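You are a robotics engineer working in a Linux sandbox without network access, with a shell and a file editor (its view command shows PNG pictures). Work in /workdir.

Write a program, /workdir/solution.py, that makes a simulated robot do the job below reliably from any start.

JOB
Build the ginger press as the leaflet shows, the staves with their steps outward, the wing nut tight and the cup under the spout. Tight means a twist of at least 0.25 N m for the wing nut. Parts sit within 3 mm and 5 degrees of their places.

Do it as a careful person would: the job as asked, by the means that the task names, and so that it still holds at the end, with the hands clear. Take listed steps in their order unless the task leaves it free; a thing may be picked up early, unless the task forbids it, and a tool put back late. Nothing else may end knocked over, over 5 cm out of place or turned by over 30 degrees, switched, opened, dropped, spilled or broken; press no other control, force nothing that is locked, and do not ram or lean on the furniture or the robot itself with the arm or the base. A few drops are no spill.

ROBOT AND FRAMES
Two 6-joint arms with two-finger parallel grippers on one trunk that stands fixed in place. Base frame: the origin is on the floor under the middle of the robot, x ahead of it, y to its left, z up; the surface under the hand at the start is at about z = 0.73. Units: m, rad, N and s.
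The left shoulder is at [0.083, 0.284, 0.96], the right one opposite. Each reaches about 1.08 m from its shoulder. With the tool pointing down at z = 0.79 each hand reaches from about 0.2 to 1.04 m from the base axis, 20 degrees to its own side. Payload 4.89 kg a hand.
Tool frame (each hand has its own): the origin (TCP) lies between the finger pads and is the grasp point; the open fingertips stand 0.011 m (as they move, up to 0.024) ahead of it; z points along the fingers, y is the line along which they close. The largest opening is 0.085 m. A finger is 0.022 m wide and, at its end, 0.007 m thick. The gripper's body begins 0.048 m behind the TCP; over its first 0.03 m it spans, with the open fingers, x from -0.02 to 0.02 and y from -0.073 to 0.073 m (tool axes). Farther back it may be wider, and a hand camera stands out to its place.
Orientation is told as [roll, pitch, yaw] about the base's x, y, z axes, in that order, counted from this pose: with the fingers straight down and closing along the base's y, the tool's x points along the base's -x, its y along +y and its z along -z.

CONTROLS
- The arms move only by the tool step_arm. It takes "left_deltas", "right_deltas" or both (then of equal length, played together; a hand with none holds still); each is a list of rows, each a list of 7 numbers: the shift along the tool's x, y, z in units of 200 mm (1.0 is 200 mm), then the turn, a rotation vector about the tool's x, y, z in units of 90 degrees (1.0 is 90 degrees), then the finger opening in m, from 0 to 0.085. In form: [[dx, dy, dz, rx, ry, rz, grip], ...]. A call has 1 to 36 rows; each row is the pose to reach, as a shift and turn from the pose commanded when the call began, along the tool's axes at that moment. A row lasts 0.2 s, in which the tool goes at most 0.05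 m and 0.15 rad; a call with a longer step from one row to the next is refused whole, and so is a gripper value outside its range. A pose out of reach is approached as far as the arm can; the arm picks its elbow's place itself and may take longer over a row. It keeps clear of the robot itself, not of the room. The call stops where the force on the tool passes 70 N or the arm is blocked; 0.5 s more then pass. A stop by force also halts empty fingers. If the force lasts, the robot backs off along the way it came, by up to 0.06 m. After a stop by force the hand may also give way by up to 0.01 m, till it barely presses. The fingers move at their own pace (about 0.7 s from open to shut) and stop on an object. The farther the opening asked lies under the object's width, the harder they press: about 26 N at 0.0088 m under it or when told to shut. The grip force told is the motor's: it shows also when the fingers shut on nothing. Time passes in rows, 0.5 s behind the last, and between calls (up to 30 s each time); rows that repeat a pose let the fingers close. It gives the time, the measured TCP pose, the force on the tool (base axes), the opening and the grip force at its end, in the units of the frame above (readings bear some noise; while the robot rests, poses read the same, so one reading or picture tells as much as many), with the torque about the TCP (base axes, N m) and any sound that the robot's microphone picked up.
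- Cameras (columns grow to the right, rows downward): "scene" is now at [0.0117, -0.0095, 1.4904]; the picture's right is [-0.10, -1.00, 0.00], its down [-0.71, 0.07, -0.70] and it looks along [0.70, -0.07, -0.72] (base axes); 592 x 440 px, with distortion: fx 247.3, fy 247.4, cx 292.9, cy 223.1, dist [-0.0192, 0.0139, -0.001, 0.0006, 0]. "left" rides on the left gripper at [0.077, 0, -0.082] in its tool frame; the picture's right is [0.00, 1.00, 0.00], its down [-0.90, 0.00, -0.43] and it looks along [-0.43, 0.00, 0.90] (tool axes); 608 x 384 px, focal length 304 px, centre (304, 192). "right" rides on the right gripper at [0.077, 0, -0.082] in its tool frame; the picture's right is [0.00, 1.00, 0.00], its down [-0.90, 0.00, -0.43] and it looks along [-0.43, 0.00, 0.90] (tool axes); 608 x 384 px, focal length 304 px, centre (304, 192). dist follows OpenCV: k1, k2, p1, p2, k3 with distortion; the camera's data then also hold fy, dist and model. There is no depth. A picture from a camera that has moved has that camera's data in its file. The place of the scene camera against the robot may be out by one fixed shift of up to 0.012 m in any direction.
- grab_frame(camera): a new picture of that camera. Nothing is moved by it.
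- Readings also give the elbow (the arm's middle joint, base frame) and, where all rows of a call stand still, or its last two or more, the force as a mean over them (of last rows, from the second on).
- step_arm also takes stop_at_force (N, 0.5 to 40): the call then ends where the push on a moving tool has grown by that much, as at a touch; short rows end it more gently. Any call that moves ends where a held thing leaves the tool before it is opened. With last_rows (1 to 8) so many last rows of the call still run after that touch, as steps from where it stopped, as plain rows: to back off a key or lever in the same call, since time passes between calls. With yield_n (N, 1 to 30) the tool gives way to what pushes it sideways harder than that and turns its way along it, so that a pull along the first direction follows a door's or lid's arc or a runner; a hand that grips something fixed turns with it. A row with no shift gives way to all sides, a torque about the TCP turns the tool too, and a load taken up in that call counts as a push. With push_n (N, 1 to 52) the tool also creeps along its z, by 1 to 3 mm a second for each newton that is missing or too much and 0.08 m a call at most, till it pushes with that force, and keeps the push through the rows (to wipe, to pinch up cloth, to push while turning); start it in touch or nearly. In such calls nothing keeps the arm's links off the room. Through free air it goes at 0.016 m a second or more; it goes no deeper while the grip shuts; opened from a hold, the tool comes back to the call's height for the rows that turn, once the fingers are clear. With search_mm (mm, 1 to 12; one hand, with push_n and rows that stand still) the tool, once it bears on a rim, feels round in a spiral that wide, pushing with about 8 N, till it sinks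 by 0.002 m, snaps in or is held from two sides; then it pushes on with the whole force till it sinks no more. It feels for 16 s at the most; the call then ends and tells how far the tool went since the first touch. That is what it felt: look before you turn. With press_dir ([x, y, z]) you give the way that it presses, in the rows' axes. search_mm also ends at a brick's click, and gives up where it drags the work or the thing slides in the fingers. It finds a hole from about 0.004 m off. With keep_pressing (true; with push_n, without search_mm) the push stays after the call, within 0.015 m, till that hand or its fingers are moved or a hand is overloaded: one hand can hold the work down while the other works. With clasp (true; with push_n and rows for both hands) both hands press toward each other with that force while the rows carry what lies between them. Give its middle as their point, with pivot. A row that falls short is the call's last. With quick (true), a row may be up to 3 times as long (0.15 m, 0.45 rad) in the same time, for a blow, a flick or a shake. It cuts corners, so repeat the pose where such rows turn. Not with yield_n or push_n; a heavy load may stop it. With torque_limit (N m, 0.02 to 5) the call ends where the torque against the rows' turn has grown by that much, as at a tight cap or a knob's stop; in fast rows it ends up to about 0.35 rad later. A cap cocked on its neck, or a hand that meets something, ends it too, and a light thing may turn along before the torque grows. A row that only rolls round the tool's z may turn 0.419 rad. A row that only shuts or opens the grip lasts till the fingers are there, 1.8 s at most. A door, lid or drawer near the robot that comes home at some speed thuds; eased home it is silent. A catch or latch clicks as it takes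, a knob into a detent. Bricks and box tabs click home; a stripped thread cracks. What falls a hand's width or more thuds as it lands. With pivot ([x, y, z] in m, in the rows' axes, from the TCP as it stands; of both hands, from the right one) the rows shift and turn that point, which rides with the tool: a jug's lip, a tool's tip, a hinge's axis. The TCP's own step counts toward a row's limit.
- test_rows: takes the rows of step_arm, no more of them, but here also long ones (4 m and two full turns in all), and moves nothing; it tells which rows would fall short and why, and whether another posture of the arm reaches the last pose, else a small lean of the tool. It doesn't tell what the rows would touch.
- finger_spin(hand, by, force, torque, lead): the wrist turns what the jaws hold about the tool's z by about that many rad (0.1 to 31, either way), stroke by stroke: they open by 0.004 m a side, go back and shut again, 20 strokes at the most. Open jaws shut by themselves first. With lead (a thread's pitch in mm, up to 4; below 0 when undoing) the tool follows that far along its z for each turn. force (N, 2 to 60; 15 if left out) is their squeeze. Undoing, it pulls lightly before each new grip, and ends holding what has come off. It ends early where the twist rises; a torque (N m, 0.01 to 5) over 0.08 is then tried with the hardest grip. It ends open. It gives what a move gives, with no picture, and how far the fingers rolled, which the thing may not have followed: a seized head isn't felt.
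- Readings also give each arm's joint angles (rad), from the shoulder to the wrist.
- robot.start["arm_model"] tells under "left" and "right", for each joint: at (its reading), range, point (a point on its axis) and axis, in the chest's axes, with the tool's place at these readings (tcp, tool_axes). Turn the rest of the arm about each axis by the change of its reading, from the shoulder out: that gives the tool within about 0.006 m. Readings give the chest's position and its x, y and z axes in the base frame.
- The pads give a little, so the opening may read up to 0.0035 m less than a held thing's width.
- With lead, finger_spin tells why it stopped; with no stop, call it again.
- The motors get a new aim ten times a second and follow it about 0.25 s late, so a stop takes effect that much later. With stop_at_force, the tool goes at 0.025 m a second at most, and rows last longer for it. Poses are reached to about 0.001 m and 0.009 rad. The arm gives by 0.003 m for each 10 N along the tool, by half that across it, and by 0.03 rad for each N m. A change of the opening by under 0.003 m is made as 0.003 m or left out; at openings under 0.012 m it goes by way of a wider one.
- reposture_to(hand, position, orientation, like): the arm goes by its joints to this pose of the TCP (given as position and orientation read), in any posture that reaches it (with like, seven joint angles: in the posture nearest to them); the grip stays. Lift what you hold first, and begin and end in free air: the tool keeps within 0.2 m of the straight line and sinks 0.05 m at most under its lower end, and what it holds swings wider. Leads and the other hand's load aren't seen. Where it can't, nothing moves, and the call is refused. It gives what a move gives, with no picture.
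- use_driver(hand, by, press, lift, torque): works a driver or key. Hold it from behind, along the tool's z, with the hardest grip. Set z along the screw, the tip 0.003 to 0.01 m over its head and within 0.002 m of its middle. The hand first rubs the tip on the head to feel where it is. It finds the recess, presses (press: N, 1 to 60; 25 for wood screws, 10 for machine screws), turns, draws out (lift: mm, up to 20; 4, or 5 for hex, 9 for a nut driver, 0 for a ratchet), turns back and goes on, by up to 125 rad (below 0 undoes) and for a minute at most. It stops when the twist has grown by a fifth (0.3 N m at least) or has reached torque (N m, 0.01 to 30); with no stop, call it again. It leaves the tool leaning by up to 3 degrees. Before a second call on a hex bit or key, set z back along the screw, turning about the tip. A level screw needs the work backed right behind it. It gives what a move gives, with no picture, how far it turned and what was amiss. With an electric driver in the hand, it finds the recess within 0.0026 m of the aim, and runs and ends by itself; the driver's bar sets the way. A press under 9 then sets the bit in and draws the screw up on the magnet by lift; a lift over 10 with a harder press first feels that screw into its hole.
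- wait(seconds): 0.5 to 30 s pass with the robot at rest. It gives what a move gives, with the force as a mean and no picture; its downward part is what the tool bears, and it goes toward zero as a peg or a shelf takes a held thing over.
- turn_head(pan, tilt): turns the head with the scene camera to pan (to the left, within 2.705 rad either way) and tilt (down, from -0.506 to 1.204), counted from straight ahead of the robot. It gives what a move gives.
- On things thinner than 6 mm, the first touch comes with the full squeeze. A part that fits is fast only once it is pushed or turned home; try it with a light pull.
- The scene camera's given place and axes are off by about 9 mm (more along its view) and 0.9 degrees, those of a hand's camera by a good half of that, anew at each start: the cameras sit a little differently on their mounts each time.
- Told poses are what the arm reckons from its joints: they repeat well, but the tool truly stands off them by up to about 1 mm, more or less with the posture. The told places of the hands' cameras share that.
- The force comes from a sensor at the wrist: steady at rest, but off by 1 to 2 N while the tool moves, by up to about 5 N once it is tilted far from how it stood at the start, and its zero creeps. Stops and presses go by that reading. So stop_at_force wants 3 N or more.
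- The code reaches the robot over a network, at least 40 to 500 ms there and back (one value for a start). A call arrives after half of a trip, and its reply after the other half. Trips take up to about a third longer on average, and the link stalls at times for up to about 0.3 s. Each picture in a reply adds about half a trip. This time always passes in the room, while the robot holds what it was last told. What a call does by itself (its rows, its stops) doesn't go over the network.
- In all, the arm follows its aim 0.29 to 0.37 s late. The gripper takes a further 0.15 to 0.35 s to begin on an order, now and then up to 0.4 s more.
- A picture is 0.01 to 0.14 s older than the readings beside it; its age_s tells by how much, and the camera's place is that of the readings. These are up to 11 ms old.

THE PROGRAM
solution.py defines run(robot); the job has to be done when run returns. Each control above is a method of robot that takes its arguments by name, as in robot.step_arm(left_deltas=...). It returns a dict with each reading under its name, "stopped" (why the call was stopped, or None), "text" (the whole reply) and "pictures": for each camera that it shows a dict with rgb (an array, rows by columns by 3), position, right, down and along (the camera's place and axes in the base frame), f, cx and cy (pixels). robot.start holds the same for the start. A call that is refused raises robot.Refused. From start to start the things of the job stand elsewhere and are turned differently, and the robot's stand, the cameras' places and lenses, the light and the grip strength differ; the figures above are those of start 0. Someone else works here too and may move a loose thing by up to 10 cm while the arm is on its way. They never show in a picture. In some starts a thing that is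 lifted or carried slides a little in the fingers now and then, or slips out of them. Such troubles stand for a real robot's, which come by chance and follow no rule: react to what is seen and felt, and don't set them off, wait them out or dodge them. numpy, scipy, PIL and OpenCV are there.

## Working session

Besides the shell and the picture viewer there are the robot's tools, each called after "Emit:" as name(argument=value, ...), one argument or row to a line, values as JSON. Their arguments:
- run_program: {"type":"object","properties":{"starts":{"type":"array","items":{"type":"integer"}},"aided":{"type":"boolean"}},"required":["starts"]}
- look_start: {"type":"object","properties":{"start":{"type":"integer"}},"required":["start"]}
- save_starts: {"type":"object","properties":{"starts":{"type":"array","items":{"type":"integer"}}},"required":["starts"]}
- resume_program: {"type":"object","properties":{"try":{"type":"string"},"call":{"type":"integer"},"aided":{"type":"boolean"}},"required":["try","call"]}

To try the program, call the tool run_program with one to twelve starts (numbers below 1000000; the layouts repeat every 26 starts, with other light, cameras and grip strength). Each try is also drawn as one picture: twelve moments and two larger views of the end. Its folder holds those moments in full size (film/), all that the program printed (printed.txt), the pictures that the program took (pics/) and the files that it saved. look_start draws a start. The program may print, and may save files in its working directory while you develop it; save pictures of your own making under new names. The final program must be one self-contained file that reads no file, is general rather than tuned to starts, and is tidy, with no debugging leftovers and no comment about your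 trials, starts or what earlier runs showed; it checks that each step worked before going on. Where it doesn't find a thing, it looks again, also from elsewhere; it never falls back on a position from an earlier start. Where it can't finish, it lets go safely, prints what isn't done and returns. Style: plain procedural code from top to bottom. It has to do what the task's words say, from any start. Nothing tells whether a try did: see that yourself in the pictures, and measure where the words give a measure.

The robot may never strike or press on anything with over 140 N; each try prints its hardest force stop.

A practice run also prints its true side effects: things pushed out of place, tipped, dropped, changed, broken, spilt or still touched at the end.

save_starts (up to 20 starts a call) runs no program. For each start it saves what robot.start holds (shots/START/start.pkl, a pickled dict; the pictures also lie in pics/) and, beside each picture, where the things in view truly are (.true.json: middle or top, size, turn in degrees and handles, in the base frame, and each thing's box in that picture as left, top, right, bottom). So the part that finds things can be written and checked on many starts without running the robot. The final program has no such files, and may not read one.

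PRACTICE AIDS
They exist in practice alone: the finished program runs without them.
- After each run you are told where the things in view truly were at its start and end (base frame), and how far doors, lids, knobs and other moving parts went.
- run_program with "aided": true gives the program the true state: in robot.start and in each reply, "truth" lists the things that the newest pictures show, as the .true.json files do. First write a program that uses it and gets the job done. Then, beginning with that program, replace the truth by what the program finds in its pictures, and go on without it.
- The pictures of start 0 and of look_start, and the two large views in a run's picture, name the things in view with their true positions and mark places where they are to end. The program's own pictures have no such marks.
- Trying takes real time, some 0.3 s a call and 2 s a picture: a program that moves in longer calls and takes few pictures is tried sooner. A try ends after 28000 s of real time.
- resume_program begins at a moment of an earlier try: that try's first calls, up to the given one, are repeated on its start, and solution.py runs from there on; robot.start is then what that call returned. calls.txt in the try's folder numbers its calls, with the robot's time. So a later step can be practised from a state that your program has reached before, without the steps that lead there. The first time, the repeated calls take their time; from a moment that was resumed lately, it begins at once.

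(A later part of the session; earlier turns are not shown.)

```bash
cd /workdir && cat src/p5_press.py src/p7_plan.py
```

```text
# ---------------------------------------------------------------- finding the press, calibrating the cameras

def take_view(job, hand):
    picture = job["robot"].grab_frame(camera=hand)["pictures"][hand]
    rgb = picture["rgb"].astype(np.float32)
    told = shifted(camera_of(picture), job["offset"][hand])
    return dict(hand=hand, told=told, camera=told @ job["mount"][hand], rgb=rgb,
                told_f=picture["f"], f=picture["f"] * job["zoom"][hand],
                centre=np.array([picture["cx"], picture["cy"]]) - 0.5,
                light=(rgb / max(np.percentile(rgb, 70), 1)) ** 2.2,
                hands=[hand_at(job["tool"][side], job["width"][side]) for side in HANDS])


def viewpoint(job, hand, target, heading, slant, roll, reach, suits=lambda pose: True):
    """The free tool pose nearest to the wished-for look at target that has it in plain sight; None if there is none."""
    changes = np.mgrid[-7:9, -2:4, -4:5, 0:4].reshape(4, -1).T
    changes = changes[np.argsort(np.abs(changes) @ (1.0, 0.8, 0.7, 0.75), kind="stable")]
    things = room(job)
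    blockers = [item for item in things if gap(item["model"]["solids"], carry(inverse(item["pose"]), [target]))[0] > 0.008]
    for turn, more_slant, more_roll, more_reach in changes * (22.5 * DEG, 10 * DEG, 35 * DEG, 0.03):
        if not -0.01 < slant + more_slant < 76 * DEG:
            continue
        pose = looking(target, heading + turn, slant + more_slant, roll + more_roll, reach + more_reach)
        eye = carry(pose, CAMERA_AT)
        if (reachable(hand, pose, 0.012) and -pose[2, 2] > 0.35 and first_hit(blockers, eye, (target - eye)[None])[0] > 1
                and headroom(job, hand, pose, things, 0.02) >= 0.02 and arm_is_clear(hand, pose, things, 0.02)
                and suits(pose)):
            return pose
    return None


def scene_from_above(picture, z, xs, ys):
    """The scene picture as a map of the level z, with the table's grey made white."""
    lens = np.array([[picture["f"], 0, picture["cx"] - 0.5], [0, picture.get("fy", picture["f"]), picture["cy"] - 0.5],
                     [0, 0, 1]])
    grid = np.stack(np.meshgrid(xs, ys, [z], indexing="ij"), -1).reshape(-1, 3)
    pixels = cv2.projectPoints(carry(inverse(camera_of(picture)), grid), np.zeros(3), np.zeros(3), lens,
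                               np.array(picture.get("dist", np.zeros(5)), float))[0]
    top = sample(picture["rgb"].astype(np.float32), pixels.reshape(len(xs), len(ys), 2))
    return top / np.median(top.reshape(-1, 3), 0)


def spot_press(picture, table_z):
    """The press's rough pose from the scene picture, by the red tray round the grey disc; None if it doesn't show."""
    xs, ys = np.arange(0.5, 1.15, 0.002), np.arange(-0.5, 0.5, 0.002)

    def redness(z):
        top = scene_from_above(picture, z, xs, ys)
        return np.clip((top[..., 0] - top[..., 1:].max(2)) / (top.max(2) + 0.1) * 2 - 0.3, 0, 1)

    radius = np.hypot(*np.mgrid[-35:36, -35:36]) * 0.002
    tray, disc = (radius > 0.053) & (radius < 0.065), radius < 0.048
    score = cv2.filter2D(redness(table_z + TABLE_BELOW_DISC), -1, tray / tray.sum() - disc / disc.sum())
    row, column = np.unravel_index(score.argmax(), score.shape)
    if score.max() < 0.3:
        return None
    base, tail = redness(table_z + 0.006), np.mgrid[-0.066:0.067:0.006, -0.131:-0.07:0.006, 0:1].reshape(3, -1).T
    poses = [flat(xs[row], ys[column], table_z + TABLE_BELOW_DISC, yaw) for yaw in np.arange(-180, 180, 3) * DEG]
    return max(poses, key=lambda pose: sample(base, ((carry(pose, tail)[:, :2] - (xs[0], ys[0])) / 0.002)[:, ::-1]).mean())


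def slot_pose(number):
    return flat(0, 0, 0, 36 * DEG * number) @ flat(SLOT_CIRCLE, 0, 0)


def disc_edges():
    """Points on the rims of the disc and its slots, each with a tangent that has the bright disc on its left."""
    rows = []
    for number in range(10):
        slot = slot_pose(number)
        for share in (-0.55, -0.18, 0.18, 0.55):
            for side in (1, -1):
                rows.append([*carry(slot, (side * 0.006, share * 0.00875, 0)), *(-side * slot[:3, 1])])
                rows.append([*carry(slot, (share * 0.006, side * 0.00875, 0)), *(side * slot[:3, 0])])
    for angle in np.arange(80) * 4.5 * DEG:
        rows.append([DISC_RADIUS * np.cos(angle), DISC_RADIUS * np.sin(angle), 0, -np.sin(angle), np.cos(angle), 0])
    return np.array(rows)


DISC_EDGES = disc_edges()


def locate_disc(view, press):
    """The picture's best match for the slotted disc near where press puts it, as the pixels of DISC_EDGES."""
    bright, best = cv2.GaussianBlur(np.sqrt(view["rgb"][..., 1]), (0, 0), 1.2), (-np.inf, None)
    for yaw in np.arange(-12, 13, 4) * DEG:
        pose = press @ flat(0, 0, 0, yaw)
        points = carry(pose, DISC_EDGES[:, :3])
        pixels, normals = project(view, points), picture_normals(view, points, DISC_EDGES[:, 3:] @ pose[:3, :3].T)
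        middle = np.round(pixels.mean(0))
        for scale in (0.9, 0.95, 1.0, 1.05, 1.1):
            kernel, spots = np.zeros((241, 241), np.float32), (pixels - middle) * scale
            for side in (1, -1):
                cells = np.clip(np.round(spots + 120 - side * 1.7 * normals).astype(int), 0, 240)
                np.add.at(kernel, (cells[:, 1], cells[:, 0]), side)
            _, score, _, spot = cv2.minMaxLoc(cv2.filter2D(bright, -1, kernel))
            best = max(best, (score, spots + spot), key=lambda entry: entry[0])
    return best[1]


def match_disc(view, press, reach, blockers):
    """Pairs the disc's edge points with edges in the picture: the points, their targets, normals and weights."""
    points = carry(press, DISC_EDGES[:, :3])
    pixels, normals = project(view, points), picture_normals(view, points, DISC_EDGES[:, 3:] @ press[:3, :3].T)
    offsets, weights = find_edges(view["light"][..., 1], pixels, normals, reach, falling=True)
    return DISC_EDGES[:, :3], pixels + offsets[:, None] * normals, normals, weights * in_sight(view, points, blockers)


def remounted(view, mount, zoom):
    return dict(view, camera=view["told"] @ mount, f=view["told_f"] * zoom)


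def fit_mount(views, press):
    """Fits the press's pose and one camera's mounting and zoom to its pictures; gives each one's share of edges found."""
    def unpack(x):
        return press @ flat(*x[:4]), [remounted(view, frame(x[4:7], x[7:10]), 1 + x[10]) for view in views]

    def rough_misfit(x):
        pose, turned = unpack(x)
        return np.concatenate([(project(view, carry(pose, DISC_EDGES[:, :3])) - view["disc"]).ravel() for view in turned])

    def misfit(x):
        pose, turned = unpack(x)
        return np.concatenate([dot(project(view, carry(pose, points)) - targets, normals)
                               for view, (points, targets, normals, _) in zip(turned, matches)])

    spread, x = [0.05, 0.05, 0.01, 0.2, 0.004, 0.004, 0.008, 0.01, 0.01, 0.01, 0.004], np.zeros(11)
    for scale in (10, 3, 1.5):
        x = solve(rough_misfit, 0.02, spread, x, scale)
    for reach in (4, 3, 2, 2):
        pose, turned = unpack(x)
        matches = [match_disc(view, pose, reach, [thing(SPINDLE, pose)]) for view in turned]
        weights = np.concatenate([match[3] for match in matches])
        x = solve(misfit, weights, spread, x, reach / 5)
    found = (weights * (np.abs(misfit(x)) < 0.8)).reshape(len(views), -1).mean(1)
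    return unpack(x)[0], frame(x[4:7], x[7:10]), 1 + x[10], found


def set_press(job, pose):
    job["press"], job["table z"] = pose, pose[2, 3] - TABLE_BELOW_DISC
    job["fixtures"].update(press=thing(PRESS, pose), spindle=thing(SPINDLE, pose),
                           table=thing(TABLE, flat(pose[0, 3], pose[1, 3], job["table z"])))


def find_press(job):
    """Spots the press with the scene camera; if it doesn't show, parks the hands and turns the head."""
    robot = job["robot"]
    press = spot_press(robot.start["pictures"]["scene"], job["table z"])
    for pan in (0.0, 0.3, -0.3):
        if press is None:
            for hand in HANDS:
                go(job, hand, parked(hand))
            note(job, robot.turn_head(pan=pan, tilt=0.75))
            press = spot_press(robot.grab_frame(camera="scene")["pictures"]["scene"], job["table z"])
    if press is None:
        raise Setback("the press's base wasn't found")
    set_press(job, press)


def calibrate(job, hand, first):
    """Looks at the disc from several sides, to learn where the press stands and how this hand's camera is mounted.

    The first hand sets the press's pose; the second one's readings are shifted to agree with it.
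    """
    views, press, side = [], job["press"], HANDS[hand]
    for turn, slant, roll, aside in ((0, 25, 0, 0), (-60, 45, -20, 0.14), (0, 25, 90, 0), (60, 50, 20, -0.14), (0, 10, -80, 0),
                                     (0, 45, 0, 0), (30, 25, 45, 0), (-30, 25, -45, 0)):
        heading = bearing(hand, press[:3, 3]) + turn * DEG * side
        target = carry(flat(*press[:3, 3], heading), (0, aside * side, 0))
        pose = viewpoint(job, hand, target, heading, slant * DEG, roll * DEG * side, 0.24)
        if pose is None:
            continue
        go(job, hand, pose)
        view = take_view(job, hand)
        views.append(dict(view, disc=locate_disc(view, press)))
        press, job["mount"][hand], job["zoom"][hand], found = fit_mount(views, job["press"])
        if (found > 0.5).sum() >= 5:
            if first:
                set_press(job, press)
            else:
                job["offset"][hand] = job["press"][:3, 3] - press[:3, 3]
                job["aim"][hand] = shifted(job["aim"][hand], job["offset"][hand])
                note(job, job["reply"])
            return
    raise Setback("the %s camera didn't make the slotted disc out" % hand)


# ---------------------------------------------------------------- planning

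HOVER, SHUT = 0.05, 0.003
LEAST_CLEARANCE, AMPLE_CLEARANCE = 0.0012, 0.006


def variants(name, pose):
    """All poses in which the part looks as it does at this one."""
    turns = KINDS[name]["turns"]
    return np.array([pose @ flat(0, 0, 0, 2 * np.pi * k / turns) for k in range(turns)])


def seat(name, pose, way, entry=0.0, drops=(0.0015,), on_press=True):
    """A place for a part.

    way: offsets from it that lead there, the first in free air. entry: the height over it at which the part
    enters a narrow opening. drops: heights over it from which the part may be let go.
    """
    return dict(name=name, poses=variants(name, pose), way=[np.array(offset, float) for offset in way], entry=entry,
                drops=drops, on_press=on_press)


def press_seats(press):
    """The parts' places, in the leaflet's order."""
    def stacked(name, z):
        return seat(name, press @ flat(0, 0, z, 90 * DEG), [UP * (SPINDLE_TOP - z + 0.008)], SPINDLE_TOP - z, (0.0015, 0.006))

    seats = [stacked("puck", 0.0), stacked("puck", 0.02)]
    seats += [seat("stave", press @ slot_pose(number) @ flat(0, 0, -SLOT_DEPTH), [UP * 0.088], SLOT_DEPTH, (0.0015, 0.006, 0.0085, 0.0105))
              for number in (9, 0, 8, 1, 2, 7, 3, 6, 4, 5)]
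    seats += [seat("wide hoop", press @ flat(0, 0, 0, 90 * DEG), [UP * 0.122, UP * 0.074], 0.044, (0.002, 0.005)),
              seat("narrow hoop", press @ flat(0, 0, 0.044, 90 * DEG), [UP * 0.078, UP * 0.03], 0.02)]
    seats += [stacked("plate", 0.04), stacked("block", 0.068), stacked("washer", 0.0843)]
    nut = seat("wing nut", press @ flat(0, 0, NUT_START), [UP * 0.012], SPINDLE_TOP - NUT_START, (-0.001,))
    seats += [dict(nut, poses=np.array([press @ flat(0, 0, NUT_START, yaw) for yaw in np.arange(0, 360, 10) * DEG]))]
    out = -0.05 * press[:3, 1]
    return seats + [seat("cup", press @ frame(CUP_REST), [out + UP * 0.05, out + UP * 0.007, UP * 0.007])]


@lru_cache(maxsize=None)
def holds(name):
    """All ways to hold a part: the tool's poses in the part's frame, the widths between the pads and the costs."""
    rows = []
    for point, axis, width, cost in KINDS[name]["grips"]:
        for sign in (1,) if KINDS[name]["turns"] == ROUND else (1, -1):
            closing, ahead = sign * np.array(axis, float), np.array([0, 1.0, 0]) if axis[2] else -UP
            square = frame(point)
            square[:3, :3] = np.c_[np.cross(closing, ahead), closing, ahead]
            for angle in np.arange(0, 360, 15) * DEG:
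                for aside in (0, 0.006, -0.006):
                    grasp = square @ frame(turn=(0, angle, 0)) @ frame((aside, 0, 0.004 - fingertip(width)))
                    behind_fingers = carry(inverse(grasp), KINDS[name]["model"]["middle"])[0] < -0.045
                    rows.append((grasp, width, cost + 100 * abs(aside) + 1.0 * behind_fingers))
    return [np.array(column) for column in zip(*rows)]


def awkwardness(job, hand, tools, widths, way):
    """The cost of each tool pose for this hand; infinite where it, or the way to it, is out of the question."""
    arms = [posture(hand, tools + frame(offset) - np.eye(4)) for offset in (np.zeros(3), way)]
    spare, roll = np.minimum(*(arm["spare"] for arm in arms)), np.maximum(*(np.abs(arm["roll"]) for arm in arms))
    rise = tools[..., 2, :]
    lean = np.arccos(np.clip(-rise[..., 2], -1, 1))
    lowest = rise[..., 3] + fingertip(widths) * rise[..., 2] - 0.011 * np.abs(rise[..., 0]) - widths / 2 * np.abs(rise[..., 1])
    possible = ((spare > 0.007) & (spare < 0.5) & (roll < ROLL_LIMIT - 0.15) & (lean < 71 * DEG)
                & (np.abs(rise[..., 1]) < 0.65) & (lowest > job["table z"] + LEAST_CLEARANCE))
    cost = (lean / (40 * DEG)) ** 2 + 25 * np.maximum(0.035 - spare, 0) + 0.1 * roll + 2 * np.abs(rise[..., 1])
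    cost += 3.0 * (lean > 62 * DEG)
    return np.where(possible, cost, np.inf)


def sweep(tool, opening, offsets, things, least, limit=AMPLE_CLEARANCE):
    """How near the hand comes to the things along these offsets from a pose; it stops looking once under least."""
    for first, last in zip(offsets, offsets[1:] + offsets[-1:]):
        for offset in np.linspace(first, last, int(norm(last - first) / 0.015) + 1, endpoint=False):
            limit = distance(hand_at(shifted(tool, offset), opening), things, limit)
            if limit < least:
                return limit
    return limit


def tightness(clearance):
    return 0.003 / clearance - 0.003 / AMPLE_CLEARANCE if clearance >= LEAST_CLEARANCE else np.inf


def openings(width):
    """Openings that let a part of this width in or out, each with its cost."""
    return [(float(np.clip(width + more, 0.0125, FULL_OPENING)), cost) for more, cost in ((0.018, 0), (0.011, 0.15), (0.006, 0.4))]


def is_on_press(job, item):
    points = carry(inverse(job["press"]) @ item["pose"], item["model"]["points"])
    return bool(((np.hypot(*points[:, :2].T) < DISC_RADIUS) & (points[:, 2] > 0)).any())


def way_up(job, item):
    """The lift that frees the part from where it lies: on the press, to over the spindle."""
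    lowest = carry(item["pose"], item["model"]["points"])[:, 2].min() - job["press"][2, 3]
    return UP * max(HOVER, is_on_press(job, item) * (SPINDLE_TOP + 0.008 - lowest))


def check_take(job, hand, item, tool, width):
    """The cost for the nearness of other things when the part is taken at this tool pose, and the opening to come with."""
    things, way, best = room(job, item), [np.zeros(3), way_up(job, item)], (np.inf, None)
    closed = sweep(tool, width, way[:1], things, LEAST_CLEARANCE)
    if closed < LEAST_CLEARANCE or sweep(tool, width + 0.004, way[:1], [item], 0.0002, 0.0002) < 0.0002:
        return best
    for opening, cost in openings(width)[:2] if arm_is_clear(hand, tool, things) else ():
        if cost + tightness(closed) < best[0] and sweep(tool, opening, way, [item], 0.002, 0.002) >= 0.002:
            best = min(best, (cost + tightness(sweep(tool, opening, way, things, LEAST_CLEARANCE, closed)), opening),
                       key=lambda entry: entry[0])
    return best


def check_put(job, hand, item, place, goal, tool, width):
    """The cost for the nearness of other things when the part is put at goal; the height and the opening to let go with."""
    things, best = room(job, item), (np.inf, None)
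    for drop in place["drops"]:
        way = [UP * drop] + place["way"][::-1]
        closed = sweep(tool, width, way[:1], things, LEAST_CLEARANCE)
        for opening, cost in openings(width):
            cost += 40 * drop
            if cost + tightness(closed) < best[0]:
                cost += tightness(sweep(tool, opening, way, things, LEAST_CLEARANCE, closed))
                if cost < best[0] and sweep(tool, opening, way, [thing(item["model"], goal)], 0.001, 0.001) >= 0.001:
                    best = (cost, (drop, opening))
    return best if best[1] and arm_is_clear(hand, tool, things) else (np.inf, None)


def cheapest(costs, tables, check, patience=2500):
    """The cheapest column with one row from each table. An entry's cost grows by what check tells, once it is looked at.

    Gives the total, the column and each table's row with check's details; None if nothing is possible.
    """
    details, totals = {}, costs + sum(table.min(0) for table in tables)
    for _ in range(patience):
        column = int(totals.argmin())
        if np.isinf(totals[column]):
            break
        entries = [(number, int(table[:, column].argmin()), column) for number, table in enumerate(tables)]
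        unchecked = [entry for entry in entries if entry not in details]
        if not unchecked:
            return totals[column], column, [(entry[1], details[entry]) for entry in entries]
        number, row, _ = unchecked[0]
        more, details[number, row, column] = check(number, row, column)
        tables[number][row, column] += more
        totals[column] = costs[column] + sum(table[:, column].min() for table in tables)
    return None


def plan(job, item, places, hand=None):
    """The best way for one hand to bring the part to one of the places; None if there is none.

    With a hand given, it is the way for the part as that hand holds it now.
    """
    if hand is None:
        grasps, widths, costs = holds(item["name"])
        hands = list(HANDS)
    else:
        grasps, widths, costs = inverse(item["in hand"])[None], np.array([item["width"]]), np.zeros(1)
        hands = [hand]
    goals = [(place, pose) for place in places for pose in place["poses"]]
    starts = variants(item["name"], item["pose"])
    tools = [np.array([pose for _, pose in goals])[:, None] @ grasps] + ([starts[:, None] @ grasps] if hand is None else [])
    tables = [np.hstack([awkwardness(job, side, poses, widths, way) for side in hands])
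              for poses, way in zip(tools, (places[0]["way"][0], way_up(job, item)))]
    tables[0] += np.array([[place.get("cost", 0.0)] for place, _ in goals])

    def check(table, row, column):
        side, hold = hands[column // len(grasps)], column % len(grasps)
        if table == 0:
            return check_put(job, side, item, *goals[row], tools[0][row, hold], widths[hold])
        return check_take(job, side, item, tools[1][row, hold], widths[hold])

    found = cheapest(np.tile(costs, len(hands)), tables, check)
    if found is None:
        return None
    cost, column, ((row, (drop, release)), *taking) = found
    hold = column % len(grasps)
    step = dict(item=item, cost=cost, hand=hands[column // len(grasps)], place=goals[row][0], goal=goals[row][1],
                drop=drop, release=release)
    for row, opening in taking:
        step.update(start=starts[row], grasp=grasps[hold], width=widths[hold], opening=opening)
    return step


def handy_spots(job, item):
    """A few spots near both hands where the table is bare and there is room round the part, the handiest first."""
    spots = job["bare spots"]
    points = np.vstack([carry(other["pose"], other["model"]["points"][::5]) for other in standing(job)])
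    free = np.array([np.hypot(*(points - spot)[:, :2].T).min() for spot in spots]) - item["model"]["radius"]
    far = np.max([np.linalg.norm(spots - shoulder(hand), axis=1) for hand in HANDS], axis=0)
    costs = 5 * np.maximum(far - 0.85, 0) + 25 * np.maximum(0.05 - free, 0)
    chosen = []
    for k in np.argsort(costs):
        if free[k] > 0.015 and len(chosen) < 6 and all(norm(spots[k] - spot) > 0.07 for spot, _ in chosen):
            chosen.append((spots[k], costs[k]))
    return chosen


def table_seats(job, item, rest, heading):
    """Places on the table for the part to lie in this way; upright, those turned toward the heading are the better.

    Their costs vary a little by chance, so that a place which led nowhere isn't chosen over and over.
    """
    upright, places = rest[2, 2] > 0.99, []
    period = 2 * np.pi / (KINDS[item["name"]]["turns"] if upright else 1)
    for spot, cost in handy_spots(job, item):
        for yaw in np.arange(0, period - 0.01, 30 * DEG):
            extra = upright * 0.4 * abs(wrap(yaw, period)) + job["dice"].uniform(0, 0.5)
            places.append(dict(seat(item["name"], flat(*spot, heading + yaw) @ rest, [UP * 0.04], drops=(0.0,), on_press=False),
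                               cost=cost + extra))
    return places


def set_down(job, item, heading, hand=None):
    """A plan that puts the part on the table, as nearly upright as can be; None if there is none."""
    for rest in sorted(KINDS[item["name"]]["rests"], key=tilt_of):
        places = table_seats(job, item, rest, heading)
        step = plan(job, item, places, hand) if places else None
        if step is not None:
            return step
    return None


def next_plan(job, place):
    """The plan that brings a part to the place or, where one grip won't do, to a better place on the table.

    A stave that is out of the rack goes before those in it, and must do so if it lies on the press.
    """
    loose = sorted((item for item in parts_in(job, "loose") if item["name"] == place["name"]),
                   key=lambda item: item["pose"][0, 3])
    free, racked = [item for item in loose if "hole" not in item], [item for item in loose if "hole" in item]
    if any(is_on_press(job, item) for item in free):
        racked = []
    ready = [item for item in free if tilt_of(item["pose"]) < 1.0]
    for items, direct in ((ready, True), (free, False), (racked[:3], True), (racked[3:], True), (racked, False)):
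        steps = [plan(job, item, [place]) if direct else set_down(job, item, yaw_of(place["poses"][0])) for item in items]
        if any(steps):
            return min(filter(None, steps), key=lambda step: step["cost"])
    return None


def roomy_pushes(job, item):
    """Level pushes along which the part would slide freely and stay on the table, those that win most room first."""
    things, points = standing(job, item), carry(item["pose"], item["model"]["points"][::8])
    clutter = np.vstack([carry(other["pose"], other["model"]["points"][::3]) for other in things])
    clutter = clutter[clutter[:, 2] > job["table z"] + 0.004, :2]
    pushes, front = [], min(points[:, 0].min(), job["press"][0, 3] - 0.2) - 0.002
    for angle in np.arange(0, 360, 15) * DEG:
        for length in (0.015, 0.03, 0.045, 0.06, 0.075):
            push = length * np.array([np.cos(angle), np.sin(angle), 0])
            moved = thing(item["model"], shifted(item["pose"], push + 0.002 * UP))
            if points[:, 0].min() + push[0] < front or distance(moved, things, 0.0) < -0.001:
                break
            free = np.linalg.norm((points + push)[:, None, :2] - clutter, axis=2).min(1)
            pushes.append((np.minimum(free, 0.05).mean() - 0.1 * length + job["dice"].uniform(0, 0.003), push))
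    return [push for _, push in sorted(pushes, key=lambda entry: -entry[0]) if norm(push) > 0.02]


def tips_behind(item, push):
    """Points just behind the part, at the level of its underside, from which a fingertip would push it this way."""
    ahead, side, middle = unit(push), unit(np.cross(UP, push)), middle_of(item)
    points = carry(item["pose"], item["model"]["points"]) - middle
    for aside in (0, 0.6 * (points @ side).max(), 0.6 * (points @ side).min()):
        strip = points[np.abs(points @ side - aside) < 0.012]
        yield middle + aside * side + ((strip @ ahead).min() - 0.016) * ahead + strip[:, 2].min() * UP


def plan_shove(job, item):
    """A hand and its poses to come down behind the part, push it into the open and go up; None if there is no way."""
    things, lift, pushes = standing(job, item), way_up(job, item), roomy_pushes(job, item)[:30]
    angles = np.mgrid[0:61:15, 0:360:30].reshape(2, -1).T * DEG
    for least, push in product((0.008, 0.002), pushes):
        way = [lift, np.zeros(3), push + 0.008 * unit(push), push + lift]
        for tip, (lean, turn), hand in product(tips_behind(item, push), angles, HANDS):
            tool = leaning(tip + UP * (0.003 + 0.011 * np.sin(lean)), np.arctan2(push[1], push[0]) + turn, lean)
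            poses = np.array([shifted(tool @ frame((0, 0, -fingertip(SHUT))), offset) for offset in way])
            if (reachable(hand, poses, 0.008).all() and sweep(poses[1], SHUT, way[1::-1], [item], 0.001, 0.001) >= 0.001
                    and sweep(poses[1], SHUT, way[1:] + way[:2], things, least, least) >= least
                    and all(arm_is_clear(hand, pose, room(job, item)) for pose in poses)):
                return hand, poses
    return None
```

```bash
cd /workdir && cat src/p6_see.py
```

```text
# ---------------------------------------------------------------- finding the parts

LYING = (0.015, 0.015, 0.0003, 0.003, 0.003, 0.3)
FALLEN = (0.005, 0.005, 0.005, 0.15, 0.15, 0.15)
MAP_STEP = 0.002


def uncovered(view, things):
    """A mask of the pixels that show neither the hands nor any of the things."""
    height, width = view["rgb"].shape[:2]
    rays = rays_through(view, np.mgrid[1.5:height:4, 1.5:width:4].reshape(2, -1).T[:, ::-1])
    eye = view["camera"][:3, 3]
    free = np.isinf(first_hit(view["hands"], eye, rays, 0.003)) & np.isinf(first_hit(things, eye, rays, 0.004))
    return cv2.resize(np.float32(free).reshape(height // 4, width // 4), (width, height))


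def table_map(job, view, z, things):
    """The picture as a map of the level z round the press: the grid, its log brightness and where that is to be seen."""
    xs, ys = job["press"][0, 3] + np.arange(-0.36, 0.42, MAP_STEP), np.arange(-0.8, 0.8, MAP_STEP)
    grid = np.stack(np.meshgrid(xs, ys, [z], indexing="ij"), -1)[:, :, 0]
    pixels = np.clip(project(view, grid.reshape(-1, 3)), -10, 2000).reshape(len(xs), len(ys), 2)
    free = uncovered(view, things)
    free[[0, -1]], free[:, [0, -1]] = 0, 0
    return grid, sample(np.log(view["rgb"].mean(2) + 10), pixels), np.float32(sample(free, pixels) > 0.9)


def standing(job, *without):
    """The things that may hide a part."""
    return room(job, job["fixtures"]["table"], *without)


def find_leaflet(job, views):
    """Places the leaflet by its white lower edge; None if that doesn't show."""
    maps = [table_map(job, view, job["table z"], [job["fixtures"]["press"], job["fixtures"]["spindle"]]) for view in views]
    grid, steps, seen = maps[0][0], 0, 0
    for _, brightness, free in maps:
        free = free * np.roll(free, 3, 0) * np.roll(free, -3, 0)
        steps, seen = steps + np.clip(np.roll(brightness, -2, 0) - np.roll(brightness, 3, 0), 0, 0.25) * free, seen + free
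    edge = np.float32((steps - 0.1 * seen) / (seen + 0.5))
    edge[grid[..., 0] < job["press"][0, 3] + 0.09] = 0
    best = (0.0, None)
    for yaw in np.arange(-30, 30.1, 1.0) * DEG:
        kernel = np.zeros((141, 281), np.float32)
        along = np.arange(-130, 131)
        rows, columns = np.round([70 - along * np.sin(yaw), 140 + along * np.cos(yaw)]).astype(int)
        kernel[rows, columns] = np.where(np.abs(along) * MAP_STEP < 0.21, 1, -1)
        _, score, _, (column, row) = cv2.minMaxLoc(cv2.filter2D(edge, -1, kernel, borderType=cv2.BORDER_CONSTANT))
        best = max(best, (score, flat(*grid[row, column], yaw)), key=lambda entry: entry[0])
    return best[1] if best[0] > 6 else None


def patch_guesses(job, view, model, colour, ways, turns, things):
    """Poses for the patches of the colour that are about the model's size: for each way to lie, the turns that suit best."""
    mask = colour_mask(view, colour)
    patches = cv2.morphologyEx(np.uint8(mask * uncovered(view, things) > 0.5), cv2.MORPH_CLOSE, np.ones((3, 3)))
    _, _, stats, centres = cv2.connectedComponentsWithStats(patches)
    guesses = []
    for area, centre in zip(stats[1:, 4], centres[1:]):
        spot = on_level(view, centre, job["table z"] + model["middle"][2])[0]
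        size = model["radius"] * view["f"] / ((spot - view["camera"][:3, 3]) @ view["camera"][:3, 2])
        if not (0.15 * size ** 2 < area < 5 * size ** 2 and np.all(np.abs(spot[:2] - (job["press"][0, 3], 0)) < (0.4, 0.8))):
            continue
        sight = window(view, thing(model, frame(spot - model["middle"])), things, mask)
        for number, way in enumerate(ways):
            spot = on_level(view, centre, job["table z"] + carry(way, model["middle"])[2])[0]
            options = [thing(model, flat(spot[0], spot[1], job["table z"], yaw) @ way)
                       for yaw in np.arange(0, 360 / (turns if number == 0 else 1), 15) * DEG]
            scores = np.array([overlap(view, item, *sight)[0] for item in options])
            guesses += [options[k] for k in np.argsort(-scores)[:2] if scores[k] > 0.3]
    return guesses


def ring_guesses(job, view, name, things, rise=0.0):
    """Poses for a hoop where the picture shows a circle of its size, turned so that its ears lie on edges."""
    model, z = KINDS[name]["model"], job["table z"] + rise
    grid, brightness, free = table_map(job, view, z + model["high"][2], things)
    slope = cv2.Sobel(brightness, cv2.CV_32F, 0, 1) + 1j * cv2.Sobel(brightness, cv2.CV_32F, 1, 0)
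    lines = slope ** 2 / (np.abs(slope) ** 2 + 0.2) * free
    offsets = np.mgrid[-30:31, -30:31] * MAP_STEP
    band = np.abs(np.hypot(*offsets) - model["high"][1] + 0.0023) < 0.004
    kernel = np.exp(2j * np.arctan2(offsets[1], offsets[0])) * band / band.sum()
    score = sum(cv2.filter2D(np.float32(pick(lines)), -1, np.float32(pick(kernel))) for pick in (np.real, np.imag))
    ears = model["edges"][(np.abs(model["edges"][:, 0]) > model["high"][1] + 0.003) & (model["edges"][:, 8] > 0)]
    guesses = []
    for _ in range(3):
        _, peak, _, (column, row) = cv2.minMaxLoc(score)
        if peak < 0.2:
            break
        score[max(row - 10, 0):row + 11, max(column - 10, 0):column + 11] = 0
        poses = [flat(*grid[row, column, :2], z, yaw) for yaw in np.arange(0, 180, 3) * DEG]
        strengths = []
        for pose in poses:
            cells = (carry(pose, ears[:, :3])[:, :2] - grid[0, 0, :2]) / MAP_STEP
            found = sample(np.float32(np.dstack([lines.real, lines.imag])), cells[:, ::-1]) @ (1, 1j)
            strengths.append(np.real(found / (ears[:, 9:12] @ pose[:2, :3].T @ (1, 1j)) ** 2).mean())
        guesses.append(thing(model, poses[np.argmax(strengths)]))
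    return guesses


def hoop_evidence(views, item, blockers, dark, share):
    """The share of a hoop's edges that were found, if its top is as dark or as bright as this hoop's should be."""
    angles = np.arange(40) * 9 * DEG
    top = np.c_[np.cos(angles), np.sin(angles), 0 * angles] * (item["model"]["high"][1] - 0.0023) + 0.014 * UP
    top, shades = carry(item["pose"], top), []
    for view in views:
        seen = top[in_sight(view, top, blockers)]
        if len(seen):
            shades.extend(sample(view["light"][..., 1], project(view, seen)))
    return share if len(shades) > 12 and (np.median(shades) < 0.16) == dark else 0.0


def judge(views, name, item, blockers, spread=LYING, **options):
    """Fits a part to the pictures from a guess. Gives its pose and how sure that is, from 0 to 1."""
    colour = KINDS[name]["colour"]
    item, share = fit_pose(views, item, blockers, spread, colour, **options)
    if colour is None:
        return item["pose"], hoop_evidence(views, item, blockers, name == "wide hoop", share)
    return item["pose"], float(np.sqrt(share * evidence(views, item, blockers, colour)))


def search(job, views, name, *without):
    """All poses at which the pictures show an unknown part of this kind, the surest first."""
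    sort, things, found = KINDS[name], standing(job, *without), []
    for view in views:
        if sort["colour"] is None:
            guesses = ring_guesses(job, view, name, things)
        else:
            guesses = patch_guesses(job, view, sort["model"], sort["colour"], sort["rests"], sort["turns"], things)
        for item in guesses:
            showing = [other for other in views if in_sight(other, middle_of(item)[None], things)[0] or other is view]
            item = fit_pose([view], item, things, LYING, sort["colour"], reaches=(7, 4))[0]
            pose, sureness = judge(showing, name, item, things)
            if sureness > 0.5 and distance(thing(sort["model"], pose), things, 0.0) > -0.003:
                found.append((sureness, pose))
    kept = []
    for _, pose in sorted(found, key=lambda entry: -entry[0]):
        item = thing(sort["model"], pose)
        if distance(item, kept, 0.0) > -0.001 and all(norm(middle_of(item) - middle_of(other)) > 0.008 for other in kept):
            kept.append(item)
    return [item["pose"] for item in kept]


def rack_with(holes):
    """The model of the rack with staves in these holes, their steps along its x."""
    return body(*RACK["solids"], *[solid for hole in holes for solid in stave(pose=RACK_HOLES[hole], step=0.003)])


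def beside_rack(job):
    return [item for item in standing(job) if item["model"] is not RACK and "hole" not in item]


def set_rack(job, pose):
    job["fixtures"]["rack"] = thing(RACK, pose)
    for item in job["parts"]:
        if "hole" in item:
            item.update(pose=pose @ RACK_HOLES[item["hole"]], state="loose")


def find_rack(job, views, holes):
    """The pose of the rack that has staves in these holes; None if it doesn't show."""
    model, things, found = rack_with(holes), beside_rack(job), []
    for view in views:
        for item in patch_guesses(job, view, model, RACK_COLOUR, rests(model, (0, 0)), 2, things)[:2]:
            item = fit_pose([view], item, things, LYING, RACK_COLOUR, reaches=(24, 12, 6))[0]
            showing = [other for other in views if in_sight(other, middle_of(item)[None], things)[0] or other is view]
            found.append((evidence(showing, item, things, RACK_COLOUR), item, showing))
    if not found:
        return None
    _, item, showing = max(found, key=lambda entry: entry[0])
    item = fit_pose(showing, item, things, LYING, RACK_COLOUR)[0]
    if evidence(showing, item, things, RACK_COLOUR) < 0.7:
        return None
    fits = [fit_pose(showing, thing(model, item["pose"] @ flat(0, 0, 0, yaw)), things, LYING, reaches=(2.5, 1.5))
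            for yaw in (0, np.pi)]
    return max(fits, key=lambda fit: fit[1])[0]["pose"]


def votes(view, name, things, points):
    """For each point: 1 where the picture shows the part's colour and no known thing explains it, -1 where it shows another."""
    mask, eye = colour_mask(view, KINDS[name]["colour"])[1::2, 1::2], view["camera"][:3, 3]
    rays = rays_through(view, np.mgrid[1:2 * mask.shape[0]:2, 1:2 * mask.shape[1]:2].reshape(2, -1).T[:, ::-1])
    depths = np.array([first_hit([item], eye, rays, 0.0015) for item in things])
    shades, explained = np.log(view["rgb"][1::2, 1::2].reshape(-1, 3) + 15), np.zeros(len(rays))
    for number, item in enumerate(things):
        own = (depths.argmin(0) == number) & np.isfinite(depths[number])
        if own.any():
            unlike = np.linalg.norm(shades[own] - np.median(shades[own], 0), axis=1)
            explained[own] = 1 if item["model"] is LEAFLET or item.get("name") == name else np.clip(2.5 - unlike / 0.2, 0, 1)
    depth = np.minimum(np.minimum(depths.min(0), first_hit(view["hands"], eye, rays, 0.003)), 9)
    layers = np.dstack([mask * (2 - explained.reshape(mask.shape)) - 1, depth.reshape(mask.shape)])
    cells = np.floor(project(view, points) / 2).astype(int)
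    inside = np.all((cells >= 0) & (cells < mask.shape[::-1]), axis=1)
    vote, depth = layers[cells[:, 1] * inside, cells[:, 0] * inside].T
    return vote * inside * ((points - eye) @ view["camera"][:3, 2] < depth)


def carved_guesses(job, views, name, things, spot):
    """Poses in which the part would fill the lumps of its colour that the pictures agree on round the spot."""
    model, step, random = KINDS[name]["model"], 0.003, np.random.default_rng(0)
    corner = np.array([spot[0] - 0.18, spot[1] - 0.18, job["table z"] + 0.001])
    cells = np.mgrid[0:120, 0:120, 0:60]
    space = sum(votes(view, name, things, corner + step * cells.reshape(3, -1).T) for view in views)
    space = space.reshape(cells.shape[1:])
    lumps, count = ndimage.label(ndimage.gaussian_filter(space, 0.7) > max(1.3, 0.4 * len(views)))
    sizes, guesses = ndimage.sum(space, lumps, np.arange(1, count + 1)), []
    for lump in [k + 1 for k in np.argsort(-sizes)[:4] if sizes[k] > 60]:
        turns = Rotation.random(1500, random)
        middles = np.tile(cells[:, lumps == lump].mean(1), (1500, 1))
        for spread in (0.2, 0.12, 0.07, 0.04, 0.0):
            points = middles[:, None] + filling(name) @ turns.as_matrix().transpose(0, 2, 1) / step
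            scores = ndimage.map_coordinates(space, points.reshape(-1, 3).T, order=1, cval=-2).reshape(len(middles), -1)
            best = np.repeat(np.argsort(-scores.mean(1))[:20], 30)
            turns = Rotation.from_rotvec(random.normal(0, spread, (600, 3))) * turns[best]
            middles = middles[best] + random.normal(0, 8 * spread, (600, 3))
        guesses.append(frame(corner + step * middles[0], turns[0].as_rotvec()) @ frame(-model["middle"]))
    return guesses


def levelled(job, name, guess):
    """The pose nearest to the guess in which the part lies level on the table or on the rack."""
    sort = KINDS[name]
    turn, rest = min(((pose @ inverse(rest), rest) for pose in variants(name, guess) for rest in sort["rests"]),
                     key=lambda entry: tilt_of(entry[0]))
    x, y, z = carry(guess, sort["model"]["middle"]) - carry(rest, sort["model"]["middle"])
    return flat(x, y, job["table z"] + RACK["high"][2] * (z > job["table z"] + RACK["high"][2] / 2), yaw_of(turn)) @ rest


def could_lie(job, item, pose):
    """Whether the part would touch something at this pose, yet lie in nothing but the rack's holes or the disc's slots."""
    posed, things = thing(item["model"], pose), room(job, item)
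    fits_hole = item["name"] == "stave" and abs(pose[2, 2]) > 0.85
    solid = [other for other in things if not (fits_hole and (other["model"] is RACK or other["model"] is PRESS))]
    return distance(posed, things, 0.005) < 0.004 and distance(posed, solid, 0.0) > -0.004


def identify(job, views, item, guesses):
    """The best fit of the part, lying in any way, near one of the guessed poses: its pose and how sure that is."""
    name, things = item["name"], standing(job, item)
    rough = [judge(views, name, dict(item, pose=guess), things, FALLEN) for guess in guesses]
    fits = []
    for guess, _ in sorted(rough, key=lambda fit: -fit[1])[:2]:
        for swap in lookalikes(name):
            for start, spread, bonus in ((guess @ swap, FALLEN, 0.0), (levelled(job, name, guess @ swap), LYING, 0.05)):
                pose, sureness = judge(views, name, dict(item, pose=start), things, spread)
                if could_lie(job, item, pose):
                    fits.append((pose, sureness + bonus))
    say("    identify", name, len(guesses), sorted([round(fit[1], 2) for fit in fits])[::-1][:6])
    return max(fits, key=lambda fit: fit[1], default=(None, 0.0))


def search_round(job, views, item, spot, guesses):
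    """Looks in pictures from several sides for a part that may have fallen on or against something near the spot."""
    things = standing(job, item)
    if KINDS[item["name"]]["colour"] is None:
        found = [guess["pose"] for view in views for rise in (0, 0.012, 0.025)
                 for guess in ring_guesses(job, view, item["name"], things, rise)]
    else:
        found = carved_guesses(job, views, item["name"], things, spot)
    pose, sureness = identify(job, views, item, guesses + found)
    item.update(dict(pose=pose, state="loose") if sureness > 0.55 else dict(state="lost"))
    say("  search_round", item["name"], item["state"], round(sureness, 2), pose is not None and (middle_of(dict(item, pose=pose)).round(4).tolist(), pose[2, :3].round(2).tolist(), round(yaw_of(pose) / DEG)))


def bare_table(job, views):
    """Spots in front of and beside the press that have nothing round them but bare table and known things."""
    seen, strange = 0, 0
    for view in views:
        grid, brightness, free = table_map(job, view, job["table z"], standing(job))
        seen, strange = seen + free, strange + free * (np.abs(brightness - np.median(brightness[free > 0])) > 0.7)
    clutter = cv2.morphologyEx(np.uint8(strange > 0.7 * seen), cv2.MORPH_OPEN, np.ones((9, 9)))
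    bare = cv2.distanceTransform(1 - clutter, cv2.DIST_L2, 3) * MAP_STEP > 0.06
    bare &= (np.abs(grid[..., 0] - job["press"][0, 3] + 0.05) < 0.145) & (np.abs(grid[..., 1]) < 0.36)
    return grid[4::10, ::10][bare[4::10, ::10]]


def survey(job, hand, twist=0.0):
    """Pictures of this hand's half of the table; twist turns the viewpoints, to see it from elsewhere."""
    (x, y), side, views = job["press"][:2, 3], HANDS[hand], []
    for spot, heading, slant, roll, reach in (((x + 0.15, y), -65, 30, -45, 0.42), ((x + 0.1, 0.36 * side), 0, 15, 0, 0.4),
                                              ((x - 0.12, 0.36 * side), 0, 5, 0, 0.4), ((x - 0.15, 0.06 * side), -20, 10, 0, 0.36)):
        pose = viewpoint(job, hand, np.array([*spot, job["table z"]]), heading * DEG * side + twist,
                         slant * DEG + abs(twist) / 3, roll * DEG * side, reach)
        if pose is not None:
            go(job, hand, pose)
            views.append(take_view(job, hand))
    return views


def parts_in(job, state):
    return [item for item in job["parts"] if item["state"] == state]


def take_stock(job, views):
    """Checks the loose parts against new pictures, and looks on the table in them for the lost ones."""
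    if any("hole" in item for item in parts_in(job, "lost")):
        rack = find_rack(job, views, [item["hole"] for item in job["parts"] if "hole" in item])
        if rack is not None:
            set_rack(job, rack)
    for item in parts_in(job, "loose"):
        things, points = standing(job, item), carry(item["pose"], item["model"]["points"])
        showing = [view for view in views if "hole" not in item and in_sight(view, points, things).mean() > 0.8]
        if showing and judge(showing, item["name"], item, things)[1] < 0.35:
            item["state"] = "lost"
    for name in KINDS:
        missing = [item for item in parts_in(job, "lost") if item["name"] == name and "hole" not in item]
        for item, pose in zip(missing, search(job, views, name) if missing else ()):
            item.update(pose=pose, state="loose")


def look_at(job, spot, turn, slant, reach):
    """A picture of the spot, from the nearer hand if it can, turned aside from its bearing; none if neither can."""
    for hand in sorted(HANDS, key=lambda side: -spot[1] * HANDS[side]):
        job["grip"][hand] = FULL_OPENING
        pose = viewpoint(job, hand, spot, bearing(hand, spot) + turn * DEG, slant * DEG, 0.0, reach)
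        if pose is not None:
            go(job, hand, pose)
            return [take_view(job, hand)]
    return []


def look_round(job, item, spot):
    """Looks for a lost part round the spot, from more and more sides."""
    spot, views = np.array([*spot[:2], job["table z"] + 0.02]), []
    for turn, slant in ((0, 15), (-60, 35), (60, 35), (0, 45), (-110, 30), (110, 30)):
        if item["state"] == "lost":
            views += look_at(job, spot, turn, slant, 0.32)
            take_stock(job, views[-2:])
        if item["state"] == "lost" and "hole" not in item and len(views) >= 3:
            search_round(job, views, item, spot, [item["goal"]] if "goal" in item else [])


def inspect(job, item):
    """Looks closely at a part from three sides, to make sure how it lies and which way round."""
    spot = middle_of(item)
    views = [view for turn, slant in ((-65, 50), (0, 20), (65, 50)) for view in look_at(job, spot, turn, slant, 0.19)]
    if len(views) > 1:
        search_round(job, views, item, spot, [item["pose"]])


def look_for_lost(job):
    """Looks for the lost parts: first round where they were last, then over the whole table and from other sides."""
    missing = [item for item in parts_in(job, "lost") if item["pose"] is not None]
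    for item in missing:
        look_round(job, item, middle_of(item))
    for twist in (0, 40 * DEG, -40 * DEG):
        for hand in HANDS:
            if parts_in(job, "lost"):
                job["grip"][hand] = FULL_OPENING
                take_stock(job, survey(job, hand, twist))
    for item in parts_in(job, "lost"):
        for aside in (0, 0.2, -0.2):
            look_round(job, item, job["press"][:3, 3] + (-0.08, aside, 0))
    if parts_in(job, "lost"):
        raise Unfinished("not found: " + ", ".join(sorted({item["name"] for item in parts_in(job, "lost")})))
    for item in missing:
        if "hole" not in item:
            inspect(job, item)
    if parts_in(job, "lost"):
        raise Setback("what was seen from afar is another thing")


def get_bearings(job):
    """Finds the press, calibrates both hand cameras on it and finds the leaflet, the rack and all parts."""
    find_press(job)
    ahead = flat(job["press"][0, 3], 0, job["table z"])
    job["fixtures"].update(unexplored=thing(body(box(-0.4, 0.4, -0.8, 0.8, 0, 0.09, step=1)), ahead),
                           leaflet=thing(body(box(0.18, 0.4, -0.8, 0.8, 0, 0.3, step=1)), ahead))
    views = []
    for hand in HANDS:
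        calibrate(job, hand, first=not views)
        views += survey(job, hand)
    del job["fixtures"]["unexplored"]
    leaflet = find_leaflet(job, views)
    if leaflet is not None:
        job["fixtures"]["leaflet"] = thing(LEAFLET, leaflet)
    take_stock(job, views)
    look_for_lost(job)
    job["bare spots"] = bare_table(job, views)
```

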